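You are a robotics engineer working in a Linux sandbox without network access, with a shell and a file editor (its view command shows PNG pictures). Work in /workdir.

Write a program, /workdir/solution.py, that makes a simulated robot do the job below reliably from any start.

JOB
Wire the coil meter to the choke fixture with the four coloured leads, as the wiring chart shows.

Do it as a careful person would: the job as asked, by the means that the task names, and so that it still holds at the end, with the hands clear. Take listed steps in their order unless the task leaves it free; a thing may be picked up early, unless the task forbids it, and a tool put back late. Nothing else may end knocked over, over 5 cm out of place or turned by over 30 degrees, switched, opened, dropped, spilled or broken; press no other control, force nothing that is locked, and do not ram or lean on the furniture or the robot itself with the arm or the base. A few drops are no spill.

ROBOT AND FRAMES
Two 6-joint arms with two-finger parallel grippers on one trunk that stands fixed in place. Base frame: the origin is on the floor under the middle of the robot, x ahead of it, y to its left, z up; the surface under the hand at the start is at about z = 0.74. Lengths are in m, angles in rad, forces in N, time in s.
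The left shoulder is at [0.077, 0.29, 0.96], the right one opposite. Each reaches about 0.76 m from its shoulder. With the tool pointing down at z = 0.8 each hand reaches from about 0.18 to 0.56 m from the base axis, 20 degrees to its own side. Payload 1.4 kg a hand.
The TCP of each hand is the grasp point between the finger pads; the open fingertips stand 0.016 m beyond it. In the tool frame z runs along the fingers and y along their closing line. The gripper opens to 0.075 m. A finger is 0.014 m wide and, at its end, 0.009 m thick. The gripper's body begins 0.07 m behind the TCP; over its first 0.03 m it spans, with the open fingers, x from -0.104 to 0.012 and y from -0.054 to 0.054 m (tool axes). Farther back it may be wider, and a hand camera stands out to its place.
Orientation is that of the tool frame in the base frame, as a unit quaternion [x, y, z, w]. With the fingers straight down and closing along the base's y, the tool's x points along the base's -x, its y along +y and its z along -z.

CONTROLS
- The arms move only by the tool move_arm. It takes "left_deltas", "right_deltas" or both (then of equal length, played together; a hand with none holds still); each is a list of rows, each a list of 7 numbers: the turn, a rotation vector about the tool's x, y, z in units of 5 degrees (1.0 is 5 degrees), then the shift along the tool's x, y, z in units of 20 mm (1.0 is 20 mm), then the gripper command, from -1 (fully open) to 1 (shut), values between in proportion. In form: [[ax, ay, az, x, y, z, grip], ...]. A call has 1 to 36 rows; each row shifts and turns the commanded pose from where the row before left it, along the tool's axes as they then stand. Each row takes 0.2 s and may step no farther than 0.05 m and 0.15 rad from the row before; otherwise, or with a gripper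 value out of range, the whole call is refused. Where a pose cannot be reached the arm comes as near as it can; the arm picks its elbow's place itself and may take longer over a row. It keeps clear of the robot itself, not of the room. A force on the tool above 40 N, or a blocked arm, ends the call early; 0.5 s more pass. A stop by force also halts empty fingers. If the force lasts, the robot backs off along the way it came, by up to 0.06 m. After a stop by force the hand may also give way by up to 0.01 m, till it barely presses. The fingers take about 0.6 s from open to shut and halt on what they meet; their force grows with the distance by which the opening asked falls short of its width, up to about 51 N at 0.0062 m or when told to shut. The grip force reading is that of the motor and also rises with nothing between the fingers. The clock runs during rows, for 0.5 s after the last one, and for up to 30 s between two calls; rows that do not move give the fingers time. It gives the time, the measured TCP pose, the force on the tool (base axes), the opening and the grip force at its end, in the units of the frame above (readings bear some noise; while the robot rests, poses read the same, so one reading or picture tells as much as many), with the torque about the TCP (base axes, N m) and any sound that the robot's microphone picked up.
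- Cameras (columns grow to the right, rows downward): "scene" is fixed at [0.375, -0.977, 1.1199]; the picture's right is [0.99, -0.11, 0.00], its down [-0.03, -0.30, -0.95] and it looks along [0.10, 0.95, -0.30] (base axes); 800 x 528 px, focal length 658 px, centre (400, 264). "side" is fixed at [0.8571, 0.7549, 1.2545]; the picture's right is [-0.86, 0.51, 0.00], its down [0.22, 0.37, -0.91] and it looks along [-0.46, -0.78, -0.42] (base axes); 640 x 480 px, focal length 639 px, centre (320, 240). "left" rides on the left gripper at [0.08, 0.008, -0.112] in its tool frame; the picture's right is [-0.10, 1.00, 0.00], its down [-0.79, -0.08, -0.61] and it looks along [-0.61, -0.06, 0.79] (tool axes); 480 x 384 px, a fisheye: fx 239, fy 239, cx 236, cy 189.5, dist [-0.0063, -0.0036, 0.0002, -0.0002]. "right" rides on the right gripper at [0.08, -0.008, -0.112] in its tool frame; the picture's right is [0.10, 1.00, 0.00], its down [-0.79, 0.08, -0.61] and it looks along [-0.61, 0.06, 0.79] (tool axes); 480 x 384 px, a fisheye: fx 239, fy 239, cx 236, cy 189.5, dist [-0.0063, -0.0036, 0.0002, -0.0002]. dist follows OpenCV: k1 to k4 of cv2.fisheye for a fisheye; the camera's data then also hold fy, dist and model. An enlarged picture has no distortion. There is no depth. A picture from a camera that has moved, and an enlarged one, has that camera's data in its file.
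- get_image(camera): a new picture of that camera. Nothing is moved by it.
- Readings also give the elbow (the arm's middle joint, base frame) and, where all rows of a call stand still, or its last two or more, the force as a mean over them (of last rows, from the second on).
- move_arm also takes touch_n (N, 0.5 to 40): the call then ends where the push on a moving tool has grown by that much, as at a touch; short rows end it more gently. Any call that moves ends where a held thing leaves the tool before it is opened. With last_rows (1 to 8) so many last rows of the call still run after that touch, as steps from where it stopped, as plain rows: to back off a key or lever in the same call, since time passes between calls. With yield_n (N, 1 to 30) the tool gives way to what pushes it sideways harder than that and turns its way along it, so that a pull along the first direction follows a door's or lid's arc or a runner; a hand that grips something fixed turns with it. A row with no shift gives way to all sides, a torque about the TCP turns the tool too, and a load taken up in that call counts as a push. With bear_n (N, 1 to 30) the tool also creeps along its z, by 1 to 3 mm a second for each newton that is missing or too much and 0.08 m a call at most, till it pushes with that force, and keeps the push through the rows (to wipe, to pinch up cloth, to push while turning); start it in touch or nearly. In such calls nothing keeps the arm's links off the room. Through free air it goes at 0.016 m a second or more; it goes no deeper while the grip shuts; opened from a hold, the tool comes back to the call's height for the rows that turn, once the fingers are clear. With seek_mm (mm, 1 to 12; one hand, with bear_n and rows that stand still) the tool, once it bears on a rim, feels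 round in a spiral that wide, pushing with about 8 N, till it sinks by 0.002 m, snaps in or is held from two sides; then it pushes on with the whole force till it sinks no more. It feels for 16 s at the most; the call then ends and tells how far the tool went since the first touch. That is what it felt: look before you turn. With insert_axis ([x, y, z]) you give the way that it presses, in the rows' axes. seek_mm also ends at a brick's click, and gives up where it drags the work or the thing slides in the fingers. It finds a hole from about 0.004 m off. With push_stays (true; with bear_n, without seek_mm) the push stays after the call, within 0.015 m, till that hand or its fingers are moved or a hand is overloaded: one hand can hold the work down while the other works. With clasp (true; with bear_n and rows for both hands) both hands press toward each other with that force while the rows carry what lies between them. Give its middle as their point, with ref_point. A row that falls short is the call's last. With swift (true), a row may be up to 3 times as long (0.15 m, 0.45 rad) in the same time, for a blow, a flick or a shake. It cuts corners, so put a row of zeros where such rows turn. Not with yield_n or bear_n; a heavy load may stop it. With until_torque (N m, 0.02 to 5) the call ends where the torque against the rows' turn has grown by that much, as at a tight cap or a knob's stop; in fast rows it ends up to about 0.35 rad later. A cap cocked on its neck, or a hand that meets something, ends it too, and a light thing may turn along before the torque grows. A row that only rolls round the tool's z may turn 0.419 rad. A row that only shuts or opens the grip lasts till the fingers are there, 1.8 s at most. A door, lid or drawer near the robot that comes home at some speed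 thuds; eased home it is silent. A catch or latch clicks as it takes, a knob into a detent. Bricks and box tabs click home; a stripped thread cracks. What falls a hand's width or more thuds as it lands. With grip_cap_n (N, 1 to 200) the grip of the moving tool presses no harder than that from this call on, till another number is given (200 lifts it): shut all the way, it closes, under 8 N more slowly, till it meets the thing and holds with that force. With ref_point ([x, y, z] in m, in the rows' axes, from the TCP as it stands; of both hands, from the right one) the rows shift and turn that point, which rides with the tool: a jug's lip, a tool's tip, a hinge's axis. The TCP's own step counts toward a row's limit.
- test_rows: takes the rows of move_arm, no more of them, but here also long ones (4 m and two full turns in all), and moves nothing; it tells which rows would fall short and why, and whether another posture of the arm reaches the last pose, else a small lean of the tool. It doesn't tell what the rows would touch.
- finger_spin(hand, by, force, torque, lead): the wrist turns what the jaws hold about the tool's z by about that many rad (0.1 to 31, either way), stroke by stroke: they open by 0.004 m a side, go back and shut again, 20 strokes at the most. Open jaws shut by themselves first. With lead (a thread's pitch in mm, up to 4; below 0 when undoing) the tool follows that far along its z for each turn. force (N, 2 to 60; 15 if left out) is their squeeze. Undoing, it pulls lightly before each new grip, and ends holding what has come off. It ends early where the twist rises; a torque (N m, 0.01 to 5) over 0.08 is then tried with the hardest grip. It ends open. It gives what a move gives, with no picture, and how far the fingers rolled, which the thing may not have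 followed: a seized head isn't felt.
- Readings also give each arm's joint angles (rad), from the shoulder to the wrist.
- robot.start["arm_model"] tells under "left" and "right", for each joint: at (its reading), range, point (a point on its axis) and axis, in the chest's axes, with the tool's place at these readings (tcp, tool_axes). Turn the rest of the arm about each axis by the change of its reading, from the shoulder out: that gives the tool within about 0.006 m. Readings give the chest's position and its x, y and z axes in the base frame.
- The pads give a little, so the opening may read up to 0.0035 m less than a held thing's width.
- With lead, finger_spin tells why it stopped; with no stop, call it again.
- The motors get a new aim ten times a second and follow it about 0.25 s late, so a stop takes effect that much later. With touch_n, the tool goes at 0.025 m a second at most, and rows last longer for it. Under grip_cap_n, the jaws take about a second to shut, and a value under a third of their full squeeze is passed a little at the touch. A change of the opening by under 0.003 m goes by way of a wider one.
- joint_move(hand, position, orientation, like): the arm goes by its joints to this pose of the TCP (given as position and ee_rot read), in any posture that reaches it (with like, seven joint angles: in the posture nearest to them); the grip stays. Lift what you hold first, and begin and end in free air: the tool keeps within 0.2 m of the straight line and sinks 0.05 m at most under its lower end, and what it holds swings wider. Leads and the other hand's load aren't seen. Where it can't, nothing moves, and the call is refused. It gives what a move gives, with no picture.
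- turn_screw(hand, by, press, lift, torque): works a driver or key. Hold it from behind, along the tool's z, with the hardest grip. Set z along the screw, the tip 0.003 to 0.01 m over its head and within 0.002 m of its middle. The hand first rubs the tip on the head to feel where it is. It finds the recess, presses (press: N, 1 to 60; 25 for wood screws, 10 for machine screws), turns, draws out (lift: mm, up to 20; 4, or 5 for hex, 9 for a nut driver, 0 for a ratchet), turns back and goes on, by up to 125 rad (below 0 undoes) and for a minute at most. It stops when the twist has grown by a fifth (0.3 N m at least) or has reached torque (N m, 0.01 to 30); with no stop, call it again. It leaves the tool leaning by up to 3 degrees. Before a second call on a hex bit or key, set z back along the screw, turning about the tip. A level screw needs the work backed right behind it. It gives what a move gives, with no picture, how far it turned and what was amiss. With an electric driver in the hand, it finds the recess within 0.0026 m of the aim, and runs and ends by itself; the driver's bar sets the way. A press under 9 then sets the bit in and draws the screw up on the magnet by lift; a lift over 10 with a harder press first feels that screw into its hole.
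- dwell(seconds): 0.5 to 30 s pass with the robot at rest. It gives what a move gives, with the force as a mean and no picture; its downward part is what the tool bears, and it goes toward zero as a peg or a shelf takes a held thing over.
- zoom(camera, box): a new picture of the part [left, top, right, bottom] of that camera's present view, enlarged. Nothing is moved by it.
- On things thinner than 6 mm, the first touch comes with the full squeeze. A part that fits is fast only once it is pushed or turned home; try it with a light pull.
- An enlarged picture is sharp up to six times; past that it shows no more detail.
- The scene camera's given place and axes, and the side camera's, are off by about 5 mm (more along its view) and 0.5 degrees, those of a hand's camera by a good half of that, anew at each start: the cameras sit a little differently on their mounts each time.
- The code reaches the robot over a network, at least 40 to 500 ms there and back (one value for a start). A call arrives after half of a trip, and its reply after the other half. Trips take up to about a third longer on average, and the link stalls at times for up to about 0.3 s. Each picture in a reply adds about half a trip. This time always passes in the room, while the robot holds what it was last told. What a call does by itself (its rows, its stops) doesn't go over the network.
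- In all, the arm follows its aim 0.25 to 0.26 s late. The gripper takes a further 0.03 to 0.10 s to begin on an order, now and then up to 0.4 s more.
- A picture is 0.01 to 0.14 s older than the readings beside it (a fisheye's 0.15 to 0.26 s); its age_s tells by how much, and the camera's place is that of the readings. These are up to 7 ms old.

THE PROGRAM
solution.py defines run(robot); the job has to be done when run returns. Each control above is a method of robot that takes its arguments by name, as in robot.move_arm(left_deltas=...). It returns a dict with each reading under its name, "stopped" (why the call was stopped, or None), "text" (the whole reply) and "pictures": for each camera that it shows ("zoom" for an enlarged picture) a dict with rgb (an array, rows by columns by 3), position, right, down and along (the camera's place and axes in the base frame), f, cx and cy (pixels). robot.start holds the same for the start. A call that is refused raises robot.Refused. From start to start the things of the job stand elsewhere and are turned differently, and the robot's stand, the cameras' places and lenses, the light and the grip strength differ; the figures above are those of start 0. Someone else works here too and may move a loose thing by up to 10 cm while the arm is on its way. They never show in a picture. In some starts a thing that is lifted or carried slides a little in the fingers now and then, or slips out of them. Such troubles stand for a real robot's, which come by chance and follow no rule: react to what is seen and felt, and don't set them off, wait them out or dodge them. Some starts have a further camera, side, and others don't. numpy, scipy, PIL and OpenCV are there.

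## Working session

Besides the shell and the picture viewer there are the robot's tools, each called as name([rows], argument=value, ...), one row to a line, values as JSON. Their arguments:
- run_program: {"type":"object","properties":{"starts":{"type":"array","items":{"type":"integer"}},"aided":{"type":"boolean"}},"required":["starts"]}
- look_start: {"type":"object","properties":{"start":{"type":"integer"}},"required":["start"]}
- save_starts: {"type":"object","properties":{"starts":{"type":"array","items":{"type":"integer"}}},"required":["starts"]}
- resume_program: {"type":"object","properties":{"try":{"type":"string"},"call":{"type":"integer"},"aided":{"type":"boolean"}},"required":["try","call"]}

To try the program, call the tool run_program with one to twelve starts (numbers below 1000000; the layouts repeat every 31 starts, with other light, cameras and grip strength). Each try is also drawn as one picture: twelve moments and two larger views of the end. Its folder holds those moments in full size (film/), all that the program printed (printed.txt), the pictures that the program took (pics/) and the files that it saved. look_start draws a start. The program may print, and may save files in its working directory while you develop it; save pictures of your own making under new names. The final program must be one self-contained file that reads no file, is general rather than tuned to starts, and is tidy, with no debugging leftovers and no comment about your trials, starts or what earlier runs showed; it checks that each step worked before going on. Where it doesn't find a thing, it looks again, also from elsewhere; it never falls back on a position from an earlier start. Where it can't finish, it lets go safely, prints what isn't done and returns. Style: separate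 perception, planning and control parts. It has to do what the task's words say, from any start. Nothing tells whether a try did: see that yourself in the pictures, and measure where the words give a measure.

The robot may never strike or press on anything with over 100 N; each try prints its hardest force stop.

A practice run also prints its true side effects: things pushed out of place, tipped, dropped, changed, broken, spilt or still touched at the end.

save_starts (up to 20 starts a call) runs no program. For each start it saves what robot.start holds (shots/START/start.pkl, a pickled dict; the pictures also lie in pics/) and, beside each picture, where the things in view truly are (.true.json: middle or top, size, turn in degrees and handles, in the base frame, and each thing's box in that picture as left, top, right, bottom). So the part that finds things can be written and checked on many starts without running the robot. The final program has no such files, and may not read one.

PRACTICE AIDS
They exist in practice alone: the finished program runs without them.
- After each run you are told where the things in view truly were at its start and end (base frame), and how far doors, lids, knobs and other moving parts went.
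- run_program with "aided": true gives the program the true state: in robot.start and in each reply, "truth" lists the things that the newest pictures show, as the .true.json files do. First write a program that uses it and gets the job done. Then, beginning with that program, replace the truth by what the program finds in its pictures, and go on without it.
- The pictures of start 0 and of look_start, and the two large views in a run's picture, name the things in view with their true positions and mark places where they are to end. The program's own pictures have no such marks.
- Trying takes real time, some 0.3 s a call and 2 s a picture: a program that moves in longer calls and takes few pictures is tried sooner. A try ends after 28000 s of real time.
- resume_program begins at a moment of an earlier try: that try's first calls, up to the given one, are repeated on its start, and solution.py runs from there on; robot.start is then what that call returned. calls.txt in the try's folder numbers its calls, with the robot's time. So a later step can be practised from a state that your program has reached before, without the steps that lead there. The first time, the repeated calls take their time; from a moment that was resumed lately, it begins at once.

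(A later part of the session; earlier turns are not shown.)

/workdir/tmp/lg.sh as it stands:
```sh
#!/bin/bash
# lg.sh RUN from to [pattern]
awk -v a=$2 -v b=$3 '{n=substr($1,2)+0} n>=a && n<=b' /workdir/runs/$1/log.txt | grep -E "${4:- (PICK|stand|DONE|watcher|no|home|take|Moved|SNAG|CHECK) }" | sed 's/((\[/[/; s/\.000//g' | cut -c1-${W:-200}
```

```bash
cd /workdir; cat src/p70_cell.py src/p60_hand.py
```

```text
# ======================================================================
# Control: looking and getting about
# ======================================================================

class CannotFinish(Exception):
    """Something that the job needs was not found."""


class Cell:
    """What is known about the bench, and the moves and looks that keep it up to date."""

    def __init__(self, robot):
        self.robot = robot
        self.estimate = Estimate()
        self.hands = [Hand(robot, side, self.estimate) for side in ("left", "right")]
        self.unparked = set(self.hands)
        self.wiring = self.bench = None
        self.lying = {colour: [] for colour in COLOURS}
        self.cables = {colour: np.zeros((0, 3)) for colour in COLOURS}
        self.standing, self.caught = {}, {}

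    def socket(self, colour, kind, box=None):
        return (box or self.estimate.box(kind)).apply(socket_place(self.wiring[colour][kind]))

    def mate(self, colour, kind):
        """Where the other end of a lead is plugged in, if it is."""
        other = next(other for other in KINDS if other is not kind)
        return self.socket(colour, other) if (colour, other) in self.standing else None

    def room(self, colour=None, kind=None):
        """The obstacles, less the cable of a lead in work and its plug on a box."""
        return Room({kind: self.estimate.box(kind) for kind in self.estimate.found},
                    [upright_plug(self.socket(*end), 0, 0) for end in self.standing if end != (colour, kind)],
                    [track.pose for tracks in self.lying.values() for track in tracks],
                    np.vstack([points for other, points in self.cables.items() if other != colour]))

    def box_near(self, point):
        return min(KINDS, key=lambda kind: np.linalg.norm(self.estimate.box(kind).p - point))

    def other(self, hand):
        return next(other for other in self.hands if other is not hand)

    def hands_near(self, point):
        return sorted(self.hands, key=lambda hand: np.linalg.norm(hand.chain.points[0] - point))

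    def way(self, hand, goal, *onward):
        """A hand's path over all that is in the way to a pose, and on through others."""
        far = np.linalg.norm((goal.p - hand.pose.p)[:2]) > 0.16
        path = hand.route(self.room(), hand.pose, goal, max(hand.opening, hand.width),
                          BENCH + (0.15 if far else 0.03))
        return path + [q for a, b in itertools.pairwise([goal, *onward]) for q in hand.line(a, b)]

    def make_way(self, hand):
        for other in self.unparked - {hand}:
            self.park(other)
        self.unparked.add(hand)

    def cross(self, hand, goal):
        self.unparked.add(hand)
        return any(hand.follow(self.way(hand, goal), clear=True) for _ in range(2))

    def travel(self, hand, goal):
        """Bring an empty hand to a pose, with the other hand parked."""
        self.make_way(hand)
        return self.cross(hand, goal)

    def carry(self, hand, goal, *onward):
        self.make_way(hand)
        return hand.carry(self.way(hand, goal, *onward))

    def park(self, hand):
        shoulder = hand.chain.points[0]
        outward = hand.sign * np.radians(50)
        place = shoulder * [1, 1, 0] + 0.26 * bearing(outward) + (BENCH + 0.25) * UP
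        self.cross(hand, Pose(place, tool_axes(outward, 0.15)))
        self.unparked.discard(hand)

    def go_to_see(self, hand, target, distance, **wishes):
        pose = hand.viewpoint(self.room(), np.array(target), distance, **wishes)
        note("go_to_see", hand.side, target, pose and pose.p)  # DEV
        return pose is not None and self.travel(hand, pose)

    def take_in(self, hand, kind, sighting):
        """Learn from a sighting of a box; gives that box's pose as seen, or None."""
        if sighting is None or sighting.met < 100:
            note("no sighting", kind.name, sighting and sighting.met)  # DEV
            return None
        seen = hand.pose.inverse() @ sighting.pose
        if not self.estimate.observe(hand.side, hand.chain, hand.reading, kind,
                                     sighting._replace(pose=seen)):
            return None
        return hand.pose @ seen

    def measure(self, hand, kind):
        """Measure a box from where a hand is; if it is not where expected, search the view."""
        def closely(guess):
            view = hand.look(guess.p, 0.25)
            return self.take_in(hand, kind, measure_box(view, kind, guess, 0.04)) is not None

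        if kind in self.estimate.found and closely(self.estimate.box(kind)):
            return True
        rough = find_box(hand.look(), kind)
        return rough is not None and closely(rough.pose)

    def locate_box(self, kind, hands):
        """Look for a box, where it was last seen first and then all over the bench."""
        places = [self.estimate.box(kind).p] if kind in self.estimate.found else []
        places += [(x, y, kind.top) for x in (0.45, 0.55, 0.35) for y in (0, 0.2, -0.2)]
        for place, hand in itertools.product(places, hands):
            if self.go_to_see(hand, place, 0.28, tilts=(25, 35, 15)) and self.measure(hand, kind):
                return
        raise CannotFinish(f"the {kind.name} was not found")

    def view_of_box(self, hand, kind, point, span, by_labels):
        """A close view round a point, and a box's pose as that view shows it (or None)."""
        view, box = hand.look(point, span), self.estimate.box(kind)
        sighting = (measure_box(view, kind, box, 0.03) if by_labels
                    else fit_box(view, kind, align_box(view, kind, box, 0.01)))
        box = self.take_in(hand, kind, sighting)
        return view.placed(hand.pose @ hand.mount), box

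    def locate_camera(self, hand):
        place = locate_camera(hand.look(hand.pose.p, 0.16).placed(hand.mount), hand.width)
        note("camera", hand.side, hand.mount.p * 1e3, place is not None and place * 1e3)  # DEV
        if place is not None:
            hand.mount.p = place
        return place is not None

    def chart_views(self):
        """Pictures that may show the chart: from the fixed cameras, then from the hands."""
        def with_closer(camera, view):
            yield view
            extent = chart_extent(view)
            if extent is not None:
                yield View(enlarged(self.robot, camera, view, *extent)).placed(view.pose)

        for camera in ("scene", "side"):
            if camera in self.robot.start["pictures"]:
                yield from with_closer(camera, View(self.robot.start["pictures"][camera]))
        behind = self.estimate.box(FIXTURE).p * [0, 1, 0] + [self.estimate.box(METER).p[0] + 0.27, 0, 0]
        for aside, distance in itertools.product((-0.08, 0.12, -0.28, 0.32), (0.48, 0.56)):
            target = behind + [0, aside, BENCH + 0.12]
            hand = self.hands_near(target)[0]
            if self.go_to_see(hand, target, distance, tilts=(52, 45, 60)):
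                yield from with_closer(hand.side, hand.look())

    def loose_count(self, colour):
        return sum((colour, kind) not in self.standing for kind in KINDS)

    def remember(self, colour, tracks):
        """Put plugs just seen in the place of those known before."""
        others = [old for old in self.lying[colour]
                  if all(np.linalg.norm(old.pose.p - new.pose.p) > 0.02 for new in tracks)]
        self.lying[colour] = (tracks + others)[:self.loose_count(colour)]

    def forget(self, colour, track):
        self.lying[colour] = [other for other in self.lying[colour]
                              if np.linalg.norm(other.pose.p - track.pose.p) > 0.01]

    def plug_places(self, view, colour):
        """Where a wide view may show loose plugs of a lead."""
        room, eye = self.room(), view.pose.p
        plugged = [self.socket(*end) + up * UP for end in self.standing if end[0] == colour
                   for up in (0.005, 0.02, 0.035)]
        places = [room.resting_place(eye, ray) for ray in thick_spots(view, colour)
                  if all(np.linalg.norm(np.cross(ray, point - eye)) > 0.011 for point in plugged)]
        return [place for place in places if place is not None]

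    def notice_leads(self, view):
        """Bring what is known of all loose plugs and cables up to date with a wide view."""
        for colour in COLOURS:
            old = self.cables[colour]
            self.cables[colour] = np.vstack([old[~view.shows(view.project(old))], cable_points(view, colour)])
            places = self.plug_places(view, colour) if self.loose_count(colour) else []
            found = distinct(plug_near(view, colour, place, 0.002, 0.02, 0.8) for place in places)
            self.remember(colour, found)
            note("noticed", colour, [(t.pose.p, heading(t.pose.R[:, 2]) * 57.3) for t in found]) if found else 0  # DEV

    def caught_at(self, colour):
        """Where a lead's cable breaks off at a box instead of running from plug to plug; or None."""
        plugs, room = [track.pose.p for track in self.lying[colour]], self.room()
        runs = cable_runs(self.cables[colour], plugs) if len(plugs) == 2 else []
        ends = np.array([run[room.distances(run, room.boxes).argmin()] for run in runs])
        return ends.mean(axis=0) if len(runs) == 2 and room.distances(ends, room.boxes).min() < 0.01 else None

    def side_places(self):
        """Where to look for leads: beside and between the boxes, nearer and farther."""
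        middle = np.mean([self.estimate.box(kind).p for kind in KINDS], axis=0) * [1, 1, 0]
        return [middle + [x, y, BENCH] for x in (-0.08, -0.17, 0.03) for y in (0.38, -0.38, 0)]

    def locate_plugs(self, colour):
        """The loose plugs of a lead, looked for where last seen first and then all over."""
        places = [(track.pose.p, 0.22) for track in self.lying[colour]]
        places += [(place, 0.33) for place in self.side_places()]
        for place, distance in places:
            hand = next((h for h in self.hands_near(place) if self.go_to_see(h, place, distance)), None)
            if hand is None:
                continue
            view = hand.look()
            self.notice_leads(view)
            tracks = self.measure_plugs(hand, colour, self.plug_places(view, colour))
            if tracks:
                self.remember(colour, tracks)
                return tracks
        return []

    def measure_plugs(self, hand, colour, places):
        """The plugs that closer pictures show at some places."""
        tracks, view = [], None
        for place in places[:4]:
            if len(tracks) == self.loose_count(colour):
                break
            if view is None or not view.shows(view.project(place), 70):
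                view = hand.look(place, 0.15)
            tracks = distinct([*tracks, plug_near(view, colour, place, 0.003, 0.12, 0.8)
                               or plug_near(view, colour, place, 0.02, 0.6, 0.65)])
        return tracks

    def inspect(self, kind):
        """Look at the plugs on a box, from several sides if need be, and note how each sits."""
        unseen = [colour for colour in COLOURS if (colour, kind) in self.standing]
        for swing, hand in itertools.product((0, 0.45, -0.45), self.hands_near(self.estimate.box(kind).p)):
            middle = self.estimate.box(kind).p + 0.012 * UP
            if unseen and self.go_to_see(hand, middle, 0.3, tilts=(42, 35, 50), swing=swing):
                view, box = self.view_of_box(hand, kind, middle, 0.23, True)
                if box is None:
                    self.measure(hand, kind)
                for colour in list(unseen) if box else ():
                    gap = standing_gap(view, colour, self.socket(colour, kind, box))
                    note("CHECK", colour, kind.name, gap and gap * 1e3, truth(colour))  # DEV
                    if gap is not None:
                        self.standing[colour, kind] = gap
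                        unseen.remove(colour)
        for colour in unseen:
            del self.standing[colour, kind]

    def survey(self):
        """Find the boxes, calibrate both hands on them, read the chart and find the leads."""
        for hand, kind in zip(self.hands, KINDS):
            self.locate_camera(hand)
            self.measure(hand, kind)
        for kind in KINDS:
            if kind not in self.estimate.found:
                self.locate_box(kind, self.hands)
        meter = self.estimate.box(METER).p
        self.bench = Bench(meter[0] - 0.215, meter[1] - 0.62, meter[1] + 0.4)
        for hand, place, kinds in zip(self.hands, self.side_places(), (KINDS[::-1], KINDS)):
            for kind in kinds:
                if self.go_to_see(hand, self.estimate.box(kind).p, 0.24, tilts=(30, 40, 20)):
                    self.measure(hand, kind)
            farther = place + [0.14, -0.06 * hand.sign, 0]
            for target, distance, tilts in ((place, 0.34, (10, 20, 30)), (farther, 0.4, (28, 35, 20))):
                if self.go_to_see(hand, target, distance, tilts=tilts):
                    self.notice_leads(hand.look())
            for colour in COLOURS:
                point = self.caught_at(colour)
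                if point is not None and self.hands_near(self.lying[colour][0].pose.p)[0] is hand:
                    self.caught[colour] = point
        note("caught", self.caught)  # DEV
        self.wiring = next(filter(None, map(read_chart, self.chart_views())), None)
        if self.wiring is None:
            raise CannotFinish("the wiring chart could not be read")
        note("wiring", {c: [k.sockets[i] for k, i in e.items()] for c, e in self.wiring.items()})  # DEV


# ======================================================================
# Control: one hand
# ======================================================================

class Hand(Arm):
    """An arm with its gripper and camera; it makes up for the sag and friction of its joints."""

    PLAY = 1e-3 * np.array([2, 3, 3, 4, 3, 3])
    WIDE, FREE_STRAIN, MOST_STRAIN = 0.075, 0.015, 0.08

    def __init__(self, robot, side, estimate):
        start = robot.start
        chest = Pose(start["chest position"], nearest_rotation(np.transpose(start["chest axes"])))
        super().__init__(side, Chain(start["arm_model"][side], chest), estimate)
        self.robot = robot
        self.read(start)
        estimate.add_arm(side, self.chain, self.reading)
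        self.aim, self.sag, self.sense = self.reading, np.zeros(6), np.zeros(6)
        self.opening, self.snagged, self.unsure = self.WIDE, False, False
        self.lens = View(start["pictures"][side])
        self.mount = self.pose.inverse() @ self.lens.pose

    def read(self, reply):
        axes = Rotation.from_quat(reply[self.side + "_ee_rot"]).as_matrix()
        self.reading = self.chain.angles(Pose(reply[self.side + "_position"], axes))
        self.width = reply[self.side + "_grip_width"]
        self.force = np.array(reply[self.side + "_force"])

    @property
    def angles(self):
        return self.reading + self.offsets

    @property
    def pose(self):
        return self.chain.pose(self.angles)

    @property
    def holds_plug(self):
        return self.opening == 0 and self.width > 1.3 * PLUG_RADIUS

    @property
    def fingers(self):
        return Fingers(self.pose, self.width)

    @property
    def lag(self):
        """How far each joint falls short of its command, beyond its known sag and play."""
        return self.aim - self.reading - self.PLAY * self.sense - self.sag

    @property
    def strain(self):
        """How far something holds the hand back from where it was sent."""
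        return float(np.linalg.norm(self.chain.jacobian(self.angles, self.pose.p)[:3] @ self.lag))

    def look(self, point=None, span=None):
        """A picture from this hand, or an enlarged one of the span around a point."""
        self.lens.pose = self.pose @ self.mount
        if point is None:
            picture = self.robot.get_image(camera=self.side)["pictures"][self.side]
        else:
            picture = enlarged(self.robot, self.side, self.lens, self.lens.project(point),
                               span * self.lens.scale_at(point))
        view = View(picture)
        view.pose = self.lens.pose
        record(self, view)  # DEV
        return view

    def rows(self, aims, pace):
        """Rows that lead the commanded pose through these joint angles, easing in and out."""
        way = [self.aim]
        for aim in aims:
            way += list(np.linspace(way[-1], aim, 2 + int(np.abs(aim - way[-1]).max() / 0.1))[1:])
        poses = [self.chain.pose(q) for q in way]
        effort = np.cumsum([0] + [max(np.divide(a.gap(b), (0.04, 0.12))) / pace + 1e-6
                                  for a, b in itertools.pairwise(poses)])
        steps = np.array([0.35])
        while steps.sum() < effort[-1]:
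            ramp = 0.35 * np.arange(1, len(steps) + 2)
            steps = np.minimum(np.minimum(ramp, ramp[::-1]), 1)
        marks = np.cumsum(steps) / steps.sum() * effort[-1]
        stations = np.transpose([np.interp(marks, effort, joint) for joint in np.transpose(way)])
        poses = [poses[0]] + [self.chain.pose(q) for q in stations]
        return [self.row(a.inverse() @ b) for a, b in itertools.pairwise(poses)]

    def row(self, step=Pose(np.zeros(3))):
        return [*map(float, np.degrees(rotation_vector(step.R)) / 5), *map(float, step.p / 0.02),
                float(1 - 2 * self.opening / self.WIDE)]

    def play(self, rows):
        """Play rows; False if they were cut short, which also resets the commanded pose."""
        for first in range(0, len(rows), 36):
            reply = self.robot.move_arm(**{self.side + "_deltas": rows[first:first + 36]})
            self.read(reply)
            note("play", self.side, len(rows), self.pose.p, "strain", self.strain * 1e3, "F", reply[self.side + "_force"], "w", self.width, odd(reply))  # DEV
            if reply["stopped"] or "out of reach" in reply["text"]:
                self.aim, self.unsure = self.reading + self.sag, True
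                return False
        return True

    def aims(self, path):
        """What to command for a path of true joint angles."""
        aims = []
        for before, q in itertools.pairwise([self.angles, *path]):
            self.sense = np.where(np.abs(q - before) > 0.0012, np.sign(q - before), self.sense)
            aims.append(q - self.offsets + self.sag + self.PLAY * self.sense)
        return aims

    def send(self, *legs, pace=1.0):
        """Play lists of commanded joint angles, with a short rest after each."""
        rows = []
        for leg in legs:
            leg = np.clip(leg, self.chain.limits[:, 0] + 0.005, self.chain.limits[:, 1] - 0.005)
            rows += self.rows(leg, pace) + [self.row()]
            self.aim = leg[-1]
        return self.play(rows)

    def follow(self, path, pace=1.0, clear=False):
        """Move, and learn from it how far the joints sag here; clear says that the end is in free air.

        After a stop it is not known what the arm was last told, so that is learnt instead.
        """
        arrived, free = self.send(self.aims(path), pace=pace), self.strain < self.FREE_STRAIN
        if arrived and (self.unsure or (clear and not free)):
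            self.aim, self.unsure = self.aim - self.lag, not clear
        elif free:
            self.sag = self.sag + self.lag
        return arrived and free

    def stages(self, path, length):
        """A path cut into pieces over which the hand moves by about this length."""
        way = [q for a, b in itertools.pairwise([self.angles, *path])
               for q in np.linspace(a, b, 2 + int(np.abs(b - a).max() / 0.04))[1:]]
        places = np.array([self.pose.p] + [self.chain.pose(q).p for q in way])
        covered = np.cumsum(np.linalg.norm(np.diff(places, axis=0), axis=1))
        count = 1 + int(covered[-1] / length)
        ends = np.searchsorted(covered, covered[-1] * np.arange(1, count) / count)
        return [list(piece) for piece in np.split(np.array(way), ends) if len(piece)]

    def carry(self, path, most_strain=FREE_STRAIN, stride=0.075):
        """Follow a path with a plug in short stages; if its lead holds it back, go back again."""
        done, stages, self.snagged = [self.angles], self.stages(path, stride), False
        for stage in stages:
            arrived = self.send(self.aims(stage))
            note("TUG", self.strain * 1e3, self.pose.p, self.force, self.width * 1e3) if stride < 0.07 else 0  # DEV
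            if not self.holds_plug:
                return False
            done += stage
            landed = stage is stages[-1] and self.force[2] > 1
            if not arrived or (self.strain > most_strain and not landed):
                self.snagged = arrived
                note("SNAG", self.strain * 1e3, self.pose.p)  # DEV
                self.send(self.aims(done[-2::-1]), pace=0.7)
                return False
        if self.strain < self.FREE_STRAIN:
            self.sag = self.sag + self.lag
        return True

    def glide(self, *goals, pace=0.6):
        """Move in straight lines through some poses."""
        return self.follow([q for a, b in itertools.pairwise([self.pose, *goals])
                            for q in self.line(a, b)], pace)

    def settle(self, goal):
        """Move to a pose just below, with each joint coming to rest from its usual side."""
        q = self.nearest(goal)
        sense = np.where(self.chain.jacobian(q, goal.p)[2] < 0.01, 1, -1)
        aims = self.aims([*self.line(self.pose, self.chain.pose(q - 0.008 * sense)), q])
        if self.send(aims[:-1], aims[-1:], pace=0.6) and self.strain < self.FREE_STRAIN:
            self.sag = self.sag + self.lag

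    def touch_down(self, goal):
        """Lower the hand a little past a pose, and on until it rests lightly on something."""
        for depth in (0.002, 0.006, 0.01):
            self.send(self.aims(self.line(self.pose, goal.shifted(-depth * UP))), pace=0.3)
            if self.pose.p[2] > goal.p[2] - depth + 0.001 and self.force[2] > 1.5:
                return True
        return False

    def press(self, point, stages, rest=None):
        """Push a point down in stages of (depth, force); ease off at the depth rest, if given."""
        poses = [self.pose.shifted(-depth * UP) for depth, _ in stages]
        path = [self.nearest(pose, 0) for pose in poses]
        pushing = [aim + loaded(self, q, point - depth * UP, -force * UP)
                   for aim, q, (depth, force) in zip(self.aims(path), path, stages)]
        eased = [] if rest is None else [self.aims([self.nearest(self.pose.shifted(-rest * UP), 0)])]
        return self.send(pushing, pushing[-1:], *eased, pace=0.25)

    def set_opening(self, opening):
        self.opening = opening
        self.play([self.row()])

    def shut(self):
        """Stop bearing on what the fingers rest on, and close them."""
        rows = self.rows([self.reading + self.sag], 1)
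        self.aim, self.opening = self.reading + self.sag, 0
        if not self.play(rows + [self.row()]):
            self.set_opening(0)


def enlarged(robot, camera, lens, middle, size):
    """The picture of a square of a camera's view, kept within that view."""
    size = int(np.clip(size, 80, min(lens.size) - 2))
    left, top = (int(v) for v in np.clip(middle - size / 2, 0, lens.size - size))
    return robot.zoom(camera=camera, box=[left, top, left + size, top + size])["pictures"]["zoom"]
```

```bash
cd /workdir; cat src/p55_grips.py src/p50_room.py
```

```text
# ======================================================================
# Planning: taking, turning over and plugging in
# ======================================================================
# A lying plug is taken with the fingers leaning towards its pin, so that a quarter turn of the
# wrist stands it upright. That grip pushes it in until it stands by itself; a steeper grip then
# presses it home. A plug that cannot be taken that way is first moved to where it can.

TIP_MARGIN = 0.0013
FIRST_STOP, SEATED_GAP = 0.004, 0.0018
STAND_FORCE, HOME_FORCE = 5.5, 18.0
CAGE_OPENING, PASSING_OPENING = 0.016, 0.026
JOINT_STIFFNESS = np.array([80.0, 80.0, 80.0, 10.0, 10.0, 10.0])

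# aside is how far the middle of the fingers is beside the plug, to take in a second one.
Grip = namedtuple("Grip", "tilt reversed aside", defaults=(False, 0.0))
PLUGGING_GRIP = Grip(np.radians(-32))
MOVING_GRIPS = [Grip(np.radians(tilt), reverse) for reverse in (False, True)
                for tilt in (0, 12, -12, 24, 34)]
Bench = namedtuple("Bench", "front right left")

# An arm takes a tracked plug with a grip. If spot is given it lays the plug there, and either
# changes to the plugging grip (regrip) or leaves it to be taken anew.
Pick = namedtuple("Pick", "arm track grip spot regrip")


def grip_pose(plug, grip, lift=0.0):
    """The tool's pose on a lying plug, with the fingertips by lift above what it lies on."""
    axes = tool_axes(heading(plug.R[:, 2]) + (0 if grip.reversed else np.pi), grip.tilt)
    height = lift + TIP_MARGIN + FINGER_HALF * abs(np.sin(grip.tilt))
    return Pose(plug.apply([height - PLUG_RADIUS, grip.aside, 0]) - FINGERTIP * axes[:, 2], axes)


def held_pose(grip):
    """Where a plug sits in the hand with a grip."""
    plug = lying_plug(np.zeros(3), 0)
    return grip_pose(plug, grip).inverse() @ plug


def loaded(arm, q, point, force):
    """How much farther the soft joints have to be sent to push with a force at a point."""
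    return arm.chain.jacobian(q, point)[:3].T @ force / JOINT_STIFFNESS


def can_press(arm, room, tool, socket, force):
    """Whether the arm reaches a pose, and the farther pose that makes it push, with room to spare."""
    if not arm.reaches(tool) or room.clearance(tool, PASSING_OPENING) < 0.002:
        return False
    q = arm.chain.angles(tool)
    farther = arm.chain.pose(q + loaded(arm, q, socket, -force * UP))
    return arm.reaches(farther, 0.02) and room.clearance(farther, 0.013, [Room.TRUNK]) > 0.008


def homing_pose(arm, room, socket, azimuth):
    """The steepest grip on a standing plug that can press it home."""
    for tilt in np.radians([20, 26, 32, 38, 44]):
        axes = tool_axes(azimuth, tilt)
        tool = Pose(socket + (FIRST_STOP + PLUG_HALF - 0.001) * UP - FINGERTIP * axes[:, 2], axes)
        if can_press(arm, room, tool, socket, HOME_FORCE):
            return tool
    return None


def plugging_azimuth(arm, room, box, socket, held=held_pose(PLUGGING_GRIP)):
    """The direction from which an arm best brings a plug to a socket; None if it cannot."""
    square, outward = heading(box.R[:, 0]), arm.outward(socket)
    for azimuth in sorted(square + np.radians(np.arange(-50, 51, 5)),
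                          key=lambda a: (a - square) ** 2 + 0.6 * (a - outward) ** 2):
        tool = upright_plug(socket, azimuth, FIRST_STOP) @ held.inverse()
        if (can_press(arm, room, tool, socket, STAND_FORCE)
                and arm.reaches(tool.shifted(0.04 * UP)) and homing_pose(arm, room, socket, azimuth)):
            return azimuth
    return None


def can_take(arm, room, plug, grip, slack=0.0):
    """Whether an arm can set its fingers round a plug; slack is room to spare."""
    tool, more = grip_pose(plug, grip, 0.008), 2 * abs(grip.aside)
    others = [block for block in room.lying if all(
        np.linalg.norm(block.pose.p - plug.apply([0, y, 0])) > 0.01 + more for y in (0, 2 * grip.aside))]
    return (all(arm.reaches(tool.shifted(up * UP), 0.03 + 5 * slack) for up in (-0.008, 0.02))
            and room.clearance(tool, 0.024 + more, [room.TRUNK, room.back, *room.boxes, *room.standing])
            > 0.003 + slack
            and (not others or room.clearance(grip_pose(plug, grip), 0.018 + more, others) > 0.5 * slack))


def taking_pose(arm, room, track, grip, slack, most_skew=0.3):
    """A plug's pose, turned as little as lets an arm take it (the fingers square it up); or None."""
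    skews = sorted(0.07 * np.arange(-7, 8), key=abs)
    poses = (lying_plug(track.pose.p, heading(track.pose.R[:, 2]) + skew)
             for skew in skews if abs(skew) <= most_skew)
    return next((plug for plug in poses if can_take(arm, room, plug, grip, slack)), None)


def laying_spots(room, plug, socket, mate, bench):
    """Free places on the bench for a plug: those clear of cables first, and the nearest first."""
    others = [block for block in room.lying if np.linalg.norm(block.pose.p - plug.p) > 0.01]
    x, y, turn = (v.ravel() for v in np.meshgrid(np.arange(bench.front + 0.04, 0.48, 0.015),
                                                 np.arange(bench.right, bench.left, 0.03),
                                                 np.radians(np.arange(-75, 76, 15))))
    places = np.column_stack([x, y, np.full(len(x), BENCH + PLUG_RADIUS)])
    pins = -np.column_stack([np.cos(turn), np.sin(turn), 0 * turn])
    free = np.all([room.distances(places + along * pins, others + room.boxes) > 0.03
                   for along in (0.025, -0.015)], axis=0)
    if mate is not None:
        free &= np.linalg.norm(places - mate, axis=1) < 0.36
    costs = (np.linalg.norm(places - plug.p, axis=1) + 0.4 * np.linalg.norm(places - socket, axis=1)
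             + 0.05 * np.abs(turn) + 0.07 * np.arccos(np.clip(pins @ plug.R[:, 2], -1, 1)))
    crossed = []
    for k in np.flatnonzero(free)[np.argsort(costs[free])]:
        spot = lying_plug(places[k], np.pi + turn[k])
        if room.cables_at(spot, 0.035, 0.04, 0.025):
            crossed.append(spot)
        else:
            yield spot
    yield from crossed


def possible_picks(arms, pluggers, room, tracks, socket, mate, bench):
    """Ways to get one of some plugs ready for a socket, the most direct first."""
    tracks = sorted(tracks, key=lambda track: np.linalg.norm(track.pose.p - socket))
    for track, arm in itertools.product(tracks, pluggers):
        plug = taking_pose(arm, room, track, PLUGGING_GRIP, 0.003)
        if plug and plug.p[2] < BENCH + 0.015 and not room.cables_at(plug, 0.012, 0.03, 0.018):
            yield Pick(arm, track, PLUGGING_GRIP, None, False)
    for regrip, track in itertools.product((True, False), tracks):
        plug = levelled(track.pose)
        holds = [(arm, grip) for grip in MOVING_GRIPS for arm in (pluggers if regrip else arms)
                 if not (regrip and grip.reversed) and taking_pose(arm, room, track, grip, 0.002)]
        for spot in laying_spots(room, plug, socket, mate, bench):
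            if not holds:
                break
            takers = [arm for arm in pluggers
                      if can_take(arm, room, spot, PLUGGING_GRIP, 0.006 if regrip else 0.015)]
            for arm, grip in list(holds):
                if (arm in takers if regrip else takers) and can_take(arm, room, spot, grip, 0.005):
                    holds.remove((arm, grip))
                    yield Pick(arm, track, grip, spot, regrip)


def run_in(arm, room, tool, direction):
    """Poses by which a hand sinks to a pose along a direction, so that a cable trails behind."""
    for run in (0.09, 0.06, 0.03, 0):
        way = [tool.shifted(up * UP - share * run * direction)
               for share, up in ((1, 0.045), (0.5, 0.018), (0, 0.008))]
        if all(arm.reaches(pose, 0.02) and room.clearance(pose, 0.013) > 0.008 for pose in way[:2]):
            break
    return way


def hoisting_picks(arm, room, tracks, anchor, mate, bench):
    """Ways to take a lead that is caught under a box, and to lay it down well to the side."""
    aim = lying_plug([0.36, anchor[1] + 0.28 * arm.sign, BENCH], np.pi)
    for track, tilt in itertools.product(tracks, np.radians([24, 12, 0, -12])):
        if taking_pose(arm, room, track, Grip(tilt), 0.003):
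            spots = (spot for spot in laying_spots(room, aim, aim.p, mate, bench)
                     if all(can_take(arm, room, spot, grip, 0.01) for grip in (Grip(tilt), PLUGGING_GRIP)))
            yield from (Pick(arm, track, Grip(tilt), spot, False) for spot in itertools.islice(spots, 1))


def hoisting_path(arm, start, anchor, mate, onward):
    """Joint angles that raise a lead over the anchor, where it leaves a box, and lay it out again.

    Pulled straight up, the lead takes the box's weight off itself and does not drag it along.
    The wrist rolls so that the pull cannot swivel the plug in the fingers.
    """
    offset = (anchor - start.p) * [1, 1, 0]
    places = [anchor - 0.025 * unit(offset) + rise * UP for rise in (0.14, 0.25, 0.35, 0.45, 0.57)]
    places += [np.array([x, anchor[1] + out * arm.sign, BENCH + rise])
               for x, out, rise in ((0.37, 0.17, 0.55), (0.5, 0.22, 0.25))]
    poses = [start, start.shifted(0.3 * offset + 0.07 * UP)]
    for place in places:
        roll = rotation(arm.sign * min(5 * (place[2] - BENCH - 0.14), 1.5) * UP)
        leans = (Pose(place, tool_axes(arm.outward(place), tilt) @ roll) for tilt in np.arange(0.4, 1.9, 0.1))
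        if mate is None or np.linalg.norm(place - mate) < 0.47:
            poses += itertools.islice(filter(arm.reaches, leans), 1)
    return [q for a, b in itertools.pairwise([*poses, *onward]) for q in arm.line(a, b)]


def spreading_picks(arms, room, tracks):
    """Ways to take a plug together with another that lies too close beside it."""
    for track, other in itertools.product(tracks, room.lying):
        _, aside, along = levelled(track.pose).local(other.pose.p)
        if 0.007 < abs(aside) < 0.026 and abs(along) < 0.025:
            for tilt, arm in itertools.product(np.radians([0, 12, -12, 24, 34]), arms):
                if taking_pose(arm, room, track, Grip(tilt, False, aside / 2), 0.002):
                    yield Pick(arm, track, Grip(tilt, False, aside / 2), None, False)


def squared(held):
    """A plug's pose in the hand once the closing fingers have squared it up between them."""
    pin = unit(held.R[:, 2] * [1, 0, 1])
    return Pose(held.p * [1, 0, 1], turn_onto(held.R[:, 2], pin) @ held.R)


# ======================================================================
# Planning: room for the hands
# ======================================================================

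Block = namedtuple("Block", "pose low high")


def tool_axes(azimuth, tilt):
    """Fingers down and leaning by tilt towards the azimuth, with the camera behind them."""
    return rotation(azimuth * UP) @ rotation([0, -tilt, 0]) @ np.diag([-1.0, 1.0, -1.0])


def hand_shape(opening):
    """Balls that fill out a hand: x, y, z in the tool frame, and radius."""
    balls = []
    for z, rear in np.linspace((FINGERTIP, -FINGER_HALF), (-0.054, -0.095), 11):
        half = finger_profile(z)[0] / 2
        balls += [(x, side * (opening / 2 + half), z - half / 2, half) for side in (-1, 1)
                  for x in np.linspace(rear + half, FINGER_HALF, 2 + int(-rear / 0.012))]
    balls += [(x, y, -0.085, 0.022) for x in np.linspace(-0.09, 0, 4)
              for y in np.linspace(-0.04, 0.04, 4)]
    balls += [(-0.044, 0, z, 0.04) for z in (-0.12, -0.15, -0.18)]
    balls += [(x, 0, -0.134, 0.016) for x in (0.02, 0.045, 0.07)] + [(0.096, 0, -0.131, 0.024)]
    return np.array(balls)


class Room:
    """What the hands have to keep clear of: trunk, bench, boxes, plugs and the bench's back."""

    TRUNK = Block(Pose(np.zeros(3)), (-1, -0.42, 0), (0.148, 0.42, 0.9))
    TABLE = Block(Pose(np.zeros(3)), (-1, -2, 0), (2, 2, BENCH - 0.006))
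    UNEXPLORED = Block(Pose(np.zeros(3)), (0.3, -2, 0), (2, 2, BENCH + 0.11))

    def __init__(self, boxes, standing=(), lying=(), cables=()):
        self.boxes = [Block(pose, low, high) for kind, pose in boxes.items() for low, high in
                      (((BOX_FRONT, -BOX_HALF, BENCH - kind.top), (BOX_BACK, BOX_HALF, 0)),
                       *kind.parts)]
        back = boxes[METER].p[0] + BOX_BACK + 0.025 if METER in boxes else 0.55
        self.back = Block(Pose([back, 0, BENCH], rotation([0, 0.45, 0])), (0, -2, -1), (1, 2, 1))
        size = np.array([PLUG_RADIUS, PLUG_RADIUS, PLUG_HALF])
        self.standing = [Block(pose, -size - 0.015 * UP, size) for pose in standing]
        self.lying = [Block(pose, -size, size) for pose in lying]
        self.cables = np.reshape(cables, (-1, 3))
        self.blocks = [self.TRUNK, self.TABLE, self.back, *self.boxes, *self.standing]
        if len(boxes) < len(KINDS):
            self.blocks.append(self.UNEXPLORED)

    @staticmethod
    def distances(points, blocks):
        """From each point to the nearest block; negative inside one."""
        nearest = np.full(len(points), np.inf)
        for pose, low, high in blocks:
            local = pose.local(points)
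            out = np.maximum(low - local, local - high)
            nearest = np.minimum(nearest, np.linalg.norm(np.maximum(out, 0), axis=1)
                                 + np.minimum(out.max(axis=1), 0))
        return nearest

    def clearance(self, tool, opening, blocks=None):
        """How far a hand is from touching anything."""
        balls = hand_shape(round(opening, 3))
        return float(np.min(self.distances(tool.apply(balls[:, :3]), self.blocks if blocks is None else blocks)
                            - balls[:, 3]))

    def in_sight(self, eye, point, margin=0.0):
        line = np.linspace(point, point + 0.2 * unit(eye - point), 60)
        return self.distances(line, [self.back, *self.boxes, *self.standing]).min() > margin

    def resting_place(self, eye, ray):
        """Where a plug seen along a ray would lie; None if that is no place for a loose plug."""
        line = np.linspace(eye, eye + ray * (BENCH + PLUG_RADIUS - eye[2]) / ray[2], 200)
        on_box = np.flatnonzero(self.distances(line - PLUG_RADIUS * UP, self.boxes) < 0)
        line = line[:on_box[0] + 1] if len(on_box) else line
        return line[-1] if self.distances(line, [self.TRUNK, self.back]).min() > 0 else None

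    def cables_at(self, plug, before, behind, beside):
        """Whether a cable lies within a rectangle around a lying plug."""
        _, y, z = plug.local(self.cables).T
        return bool(np.any((np.abs(y) < beside) & (z < before) & (z > -behind)))


class Arm:
    """An arm as the planner sees it, in true joint angles."""

    ELBOW = (0.5, 2.95)

    def __init__(self, side, chain, estimate):
        self.side, self.chain, self.estimate = side, chain, estimate
        self.sign = np.sign(chain.points[0, 1])

    @property
    def offsets(self):
        return self.estimate.offsets(self.side)

    def limits(self, margin):
        low = self.chain.limits[:, 0] + np.maximum(self.offsets, 0)
        high = self.chain.limits[:, 1] + np.minimum(self.offsets, 0)
        low[2], high[2] = self.ELBOW
        return low + margin, high - margin

    def nearest(self, pose, margin=0.03):
        return np.clip(self.chain.angles(pose), *self.limits(margin))

    def reaches(self, pose, margin=0.05):
        q, (low, high) = self.chain.angles(pose), self.limits(margin)
        return bool(np.all((low <= q) & (q <= high)))

    def outward(self, point):
        """The heading from the shoulder to a point."""
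        return heading(point - self.chain.points[0])

    def line(self, start, goal):
        """Joint angles along the straight way between two poses."""
        distance, angle = start.gap(goal)
        count = 1 + int(max(distance / 0.03, angle / 0.12))
        return [self.nearest(start.towards(goal, (k + 1) / count)) for k in range(count)]

    def raised(self, pose, opening, floor):
        """Joint angles above a pose with all of the hand over a floor, and leaning less."""
        balls = hand_shape(round(opening, 3))
        lean, q = pose.R[:, 2], self.nearest(pose)
        tilt = angle_between(lean, -UP)
        eased = pose.turned(rotation(unit(np.cross(lean, -UP)) * max(tilt - 0.6, 0)), pose.p)
        for _ in range(4):
            short = floor - np.min(self.chain.pose(q).apply(balls[:, :3])[:, 2] - balls[:, 3])
            if short > 0.004:
                eased = eased.shifted(short * UP)
                q = self.nearest(eased)
        return q

    def route(self, room, start, goal, opening, lowest):
        """Joint angles that lead over everything, and at least as high as lowest, to the goal."""
        best, widest = None, -np.inf
        for floor in np.arange(lowest, BENCH + 0.24, 0.03):
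            up, down = (self.raised(pose, opening, floor) for pose in (start, goal))
            count = 2 + int(np.abs(down - up).max() / 0.08)
            margin = min(room.clearance(self.chain.pose(q), opening)
                         for q in np.linspace(up, down, count))
            if margin > widest:
                best, widest = (up, down), margin
            if margin > 0.03:
                break
        up, down = best
        return [*self.line(start, self.chain.pose(up)), down, *self.line(self.chain.pose(down), goal)]

    def viewpoint(self, room, target, distance, tilts=(10, 20, 30, 0, 40), swing=0.0):
        """A pose from which the hand's camera sees a target clear of the fingers."""
        sight, camera = unit(np.array([-0.3, 0, 0.95])), np.array([0.08, 0, -0.112])
        for back in (0, -0.04, 0.04, 0.08):
            for tilt in np.radians(tilts):
                for share in (0.5, 0, 1):
                    axes = tool_axes(share * self.outward(target) + swing, tilt)
                    pose = Pose(target - axes @ (camera + (distance + back) * sight), axes)
                    if self.reaches(pose) and room.clearance(pose, 0.075) > 0.03:
                        return pose
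        return None

    def watching_poses(self, room, socket, azimuth):
        """Poses, high on this arm's side, from which to watch the other hand at a socket."""
        camera = np.array([0.08, 0, -0.112])
        for askew, distance in itertools.product((15, 30, 0, -15, 42, -30), (0.4, 0.46, 0.52)):
            facing = azimuth - self.sign * np.radians(90 - askew)
            eye = socket - distance * bearing(facing) + 0.26 * UP
            if not all(room.in_sight(eye, socket + up * UP, 0.005) for up in (0.015, 0.03)):
                continue
            poses = (Pose(eye - axes @ camera, axes) for axes in (
                tool_axes(facing + self.sign * ahead, tilt) for ahead in (0.5, 0.25, 0) for tilt in (0.7, 0.85)))
            yield from itertools.islice((pose for pose in poses if self.reaches(pose)
                                         and room.clearance(pose, 0.075) > 0.05), 1)
```

```bash
cd /workdir; cat tmp/dr.sh; for s in 14 20 1 24; do echo == $s; W=150 tmp/lg.sh 022_start$s 0 999 " (TUG|DRAW|SNAG|PICK|caught|NOPICK) "; done
```

```text
for d in ../runs/$1_start*; do r=$(basename $d); echo == $r; W=130 ./lg.sh $r 20 900 " (TUG|DRAW|SNAG|HOLD) "; grep observe $d/log.txt | awk '{print $1,$5,$(NF-2),$(NF-1),$NF}' | tail -n +5; done
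== 14
#24 44s caught {'blue': array([0.444, 0.194, 0.74 ]), 'red': array([ 0.488, -0.182,  0.74 ])}
#28 52s DRAW blue [0.444 0.194 0.740]
#28 52s PICK blue left [0.359 0.226 0.746] (0.419 False 0) False ([0.353 0.446 0.746] 165.0) [0.373 0.265 0.746] -123.0 90) ([0.349 0.227 0.746] -123.
#36 65s TUG 12.3 [0.369 0.223 0.799] [2.3 -2.3 -10.2] 11.4
#37 67s TUG 25.3 [0.385 0.212 0.838] [0.1 -1.1 -9.9] 11.4
#38 69s TUG 25.9 [0.408 0.205 0.887] [1.4 -1.3 -9.4] 11.3
#39 71s TUG 16.6 [0.426 0.195 0.955] [3.2 -2.0 -7.7] 11.3
#40 73s TUG 15.6 [0.423 0.198 1.015] [1.6 0.4 -7.6] 11.3
#41 75s TUG 7.9 [0.421 0.203 1.082] [0.900 -0.700 0.200] 11.3
#42 77s TUG 2.8 [0.421 0.205 1.148] [0.400 -0.200 -0.200] 11.3
#43 79s TUG 4.4 [0.420 0.204 1.198] [-1.0 1.4 -1.6] 11.3
#44 81s TUG 2.6 [0.422 0.204 1.266] [-0.2 0.4 -1.7] 11.3
#45 82s TUG 2.7 [0.4 0.2 1.3] [0 -0.200 -0.900] 11.3
#46 84s TUG 1.509 [0.4 0.3 1.3] [1.3 0.2 0.3] 11.3
#47 86s TUG 2.4 [0.380 0.329 1.292] [0.700 -0.500 0.800] 11.3
#48 88s TUG 1.814 [0.381 0.368 1.263] [-0.400 -0.100 0.400] 11.3
#49 90s TUG 1.396 [0.401 0.376 1.215] [-0.2 -0.4 1.3] 11.3
#50 92s TUG 2.4 [0.422 0.384 1.166] [-0.600 -0.600 0.800] 11.3
#51 94s TUG 3.7 [0.450 0.396 1.106] [-0.600 -0.800 0.100] 11.3
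#52 95s TUG 3.2 [0.472 0.404 1.050] [-0.600 -0.300 -1.200] 11.3
#53 97s TUG 3.5 [0.493 0.411 0.999] [-1.3 -0.6 -0.9] 11.3
#54 99s TUG 0.818 [0.481 0.418 0.937] [2.1 0.0 -0.2] 11.3
#55 101s TUG 2.6 [0.462 0.422 0.885] [0.300 0.500 0.500] 11.3
#56 103s TUG 3.5 [0.442 0.425 0.832] [0.7 -0.5 1.3] 11.3
#57 105s TUG 4.4 [0.409 0.433 0.785] [1 -0.400 0.800] 11.3
#58 107s TUG 23.2 [0.368 0.452 0.775] [1.4 -1.7 2.7] 11.3
== 20
#24 41s caught {'blue': array([0.504, 0.166, 0.74 ]), 'red': array([ 0.432, -0.268,  0.74 ])}
#28 48s DRAW blue [0.504 0.166 0.740]
#28 48s PICK blue left [0.324 0.190 0.746] (0.419 False 0) False ([0.337 0.422 0.746] -165.0) [0.326 0.228 0.746] -103.0 90) ([0.316 0.185 0.746] -103
#36 60s TUG 4.3 [0.348 0.186 0.794] [-0.700 -0.100 -0.700] 0.100
#47 76s DRAW red [0.432 -0.268 0.740]
#47 76s PICK red right [0.326 -0.376 0.746] (0.419 False 0) False ([0.352 -0.538 0.746] -165.0) [0.285 -0.339 0.746] -52.0 90) ([0.313 -0.374 0.746] -
#55 88s TUG 3.2 [0.342 -0.359 0.800] [-0.200 -0.800 -0.700] 11.0
#56 90s TUG 2.7 [0.373 -0.331 0.839] [0 -0.600 -0.600] 11.0
#57 92s TUG 3.7 [0.405 -0.295 0.870] [-1 -0.200 -0.900] 11.0
#58 94s TUG 7.2 [0.411 -0.286 0.918] [-1.2 -0.1 -2.1] 11.0
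#59 96s TUG 4.1 [0.416 -0.286 0.979] [0.2 -0.4 -1.5] 11.0
#60 98s TUG 18.5 [0.414 -0.281 1.025] [0.2 0.5 -4.4] 11.0
#61 100s TUG 23.9 [0.418 -0.281 1.077] [1.9 0.7 -7.5] 11.0
#62 102s TUG 28.9 [0.413 -0.281 1.128] [-1.0 -0.5 -9.5] 11.0
#63 104s TUG 34.7 [0.410 -0.283 1.179] [0.4 -0.6 -7.9] 11.0
#64 106s TUG 44.9 [0.410 -0.284 1.232] [-0.5 0.7 -9.6] 10.9
#65 108s TUG 40.6 [0.406 -0.309 1.265] [1.0 0.3 -4.2] 10.9
#66 109s TUG 36.3 [0.390 -0.357 1.263] [0.6 1.1 -3.2] 10.9
#67 111s TUG 36.8 [0.376 -0.412 1.256] [-0.5 1.7 -6.6] 10.9
#68 113s TUG 16.0 [0.386 -0.439 1.241] [-0.6 0.4 -1.5] 10.9
#69 115s TUG 4.9 [0.410 -0.452 1.198] [-2.4 0.4 -1.8] 10.9
#70 116s TUG 3.6 [0.431 -0.460 1.149] [-0.200 -0.200 -0.100] 10.9
#71 118s TUG 2.5 [0.453 -0.470 1.101] [0.700 0.600 0.200] 10.9
#72 120s TUG 1.128 [0.478 -0.479 1.039] [-1.9 -0.4 -1.2] 10.9
#73 122s TUG 2.9 [0.499 -0.489 0.988] [-0.700 -0.100 0.500] 10.9
#74 123s TUG 4.2 [0.481 -0.497 0.932] [1.200 -0.100 0.600] 10.9
#75 125s TUG 1.548 [0.463 -0.504 0.883] [0.600 -0.300 0.400] 10.9
#76 127s TUG 1.228 [0.443 -0.513 0.829] [0.600 0.100 -0.200] 10.9
#77 129s TUG 2.0 [0.405 -0.524 0.783] [0.400 -0.500 -0.500] 10.9
#78 131s TUG 4.1 [0.347 -0.540 0.762] [0.800 -0.100 0] 10.9
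== 1
#24 35s caught {'blue': array([0.534, 0.17 , 0.74 ])}
#28 41s DRAW blue [0.534 0.170 0.740]
#28 41s PICK blue left [0.433 0.249 0.745] (0.419 False 0) False ([0.337 0.433 0.746] -165.0) [0.429 0.255 0.746] -120.0 90) ([0.408 0.216 0.746] -120
#36 50s TUG 5.1 [0.446 0.235 0.797] [-1.4 -0.1 -1.0] 11.5
#37 52s TUG 3.9 [0.477 0.213 0.839] [-1.8 0.3 -0.1] 11.5
#38 53s TUG 3.5 [0.513 0.185 0.877] [-0.600 -0.300 0.700] 11.5
#39 55s TUG 6.9 [0.513 0.185 0.932] [-0.8 0.7 -1.6] 11.5
#40 57s TUG 6.0 [0.514 0.185 0.991] [-4.7 2.1 -2.0] 11.5
#41 58s TUG 5.7 [0.514 0.185 1.051] [-1.0 1.1 -2.1] 11.5
#42 60s TUG 9.8 [0.515 0.186 1.107] [1.5 -0.2 1.4] 11.5
#43 62s TUG 36.7 [0.511 0.183 1.133] [-2.0 0.3 -8.5] 11.4
#44 64s TUG 64.9 [0.510 0.183 1.159] [7.4 -3.9 -3.9] 11.4
#45 65s TUG 84.0 [0.511 0.181 1.198] [0.5 0.2 -10.0] 11.4
#45 65s SNAG 84.0 [0.511 0.181 1.198]
== 24
#24 41s caught {'red': array([ 0.464, -0.056,  0.74 ]), 'green': array([ 0.48 , -0.104,  0.74 ])}
#28 45s DRAW red [0.464 -0.056 0.740]
#28 45s PICK red right [0.326 -0.087 0.745] (0.419 False 0) False ([0.360 -0.340 0.746] 180.0) [0.326 -0.047 0.746] -84.0 90) ([0.331 -0.090 0.746] -8
#36 56s TUG 4.0 [0.348 -0.084 0.800] [-0.800 0.600 -0.500] 0
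#46 67s DRAW green [0.480 -0.104 0.740]
#46 67s PICK green right [0.347 -0.216 0.744] (0.419 False 0) False ([0.360 -0.370 0.746] 180.0) [0.325 -0.180 0.746] -56.0 90) ([0.350 -0.216 0.746] 
#54 78s TUG 4.8 [0.363 -0.201 0.794] [-1.2 0.2 -2.1] 11.4
#55 80s TUG 3.2 [0.395 -0.174 0.835] [-0.800 -0.300 -0.100] 11.4
#56 82s TUG 1.951 [0.435 -0.141 0.862] [1.3 -0.3 -0.3] 11.4
#57 83s TUG 5.7 [0.458 -0.123 0.898] [-0.8 -1.4 -0.5] 11.4
#58 85s TUG 24.3 [0.454 -0.127 0.938] [1.3 -0.9 -6.5] 11.4
#59 87s TUG 16.8 [0.459 -0.125 1.007] [-1.1 -0.8 -3.0] 11.4
#60 89s TUG 19.6 [0.457 -0.124 1.061] [-0.7 -0.3 -6.4] 11.4
#61 91s TUG 37.5 [0.457 -0.124 1.099] [0.9 -0.6 -7.9] 11.4
#62 93s TUG 51.9 [0.454 -0.122 1.137] [0.8 -1.0 -10.8] 11.4
#63 95s TUG 58.6 [0.453 -0.120 1.177] [0.7 0.4 -11.6] 11.4
#64 96s TUG 68.2 [0.459 -0.115 1.239] [0.6 0.8 -10.4] 11.4
#65 98s TUG 74.2 [0.430 -0.158 1.227] [5.7 4.9 -6.4] 11.4
#66 100s TUG 67.8 [0.407 -0.193 1.230] [3.6 4.0 -8.7] 11.4
#67 101s TUG 61.9 [0.375 -0.246 1.229] [2.1 2.4 -12.9] 11.4
#68 103s TUG 54.7 [0.377 -0.270 1.197] [1.9 1.7 -9.7] 11.4
#69 105s TUG 46.9 [0.396 -0.285 1.145] [0.0 0.3 -9.1] 11.4
#70 107s TUG 46.1 [0.416 -0.295 1.097] [-0.1 0.8 -9.5] 11.4
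#71 108s TUG 12.5 [0.450 -0.306 1.080] [-1.5 0.2 -2.0] 11.4
#72 110s TUG 1.407 [0.478 -0.315 1.039] [-2.8 0.0 -2.5] 11.4
#73 112s TUG 0.855 [0.498 -0.326 0.984] [-3.5 0.3 -1.8] 11.4
#74 114s TUG 1.665 [0.481 -0.339 0.926] [1.8 0.4 -0.5] 11.4
#75 116s TUG 1.006 [0.466 -0.353 0.874] [0.100 0.100 1.100] 11.4
#76 117s TUG 1.401 [0.451 -0.366 0.821] [0.500 1 0.800] 11.4
#77 119s TUG 3.5 [0.413 -0.372 0.781] [3.5 0.0 -0.8] 11.4
#78 121s TUG 1.833 [0.355 -0.371 0.765] [1.6 0.7 0.3] 11.4
```

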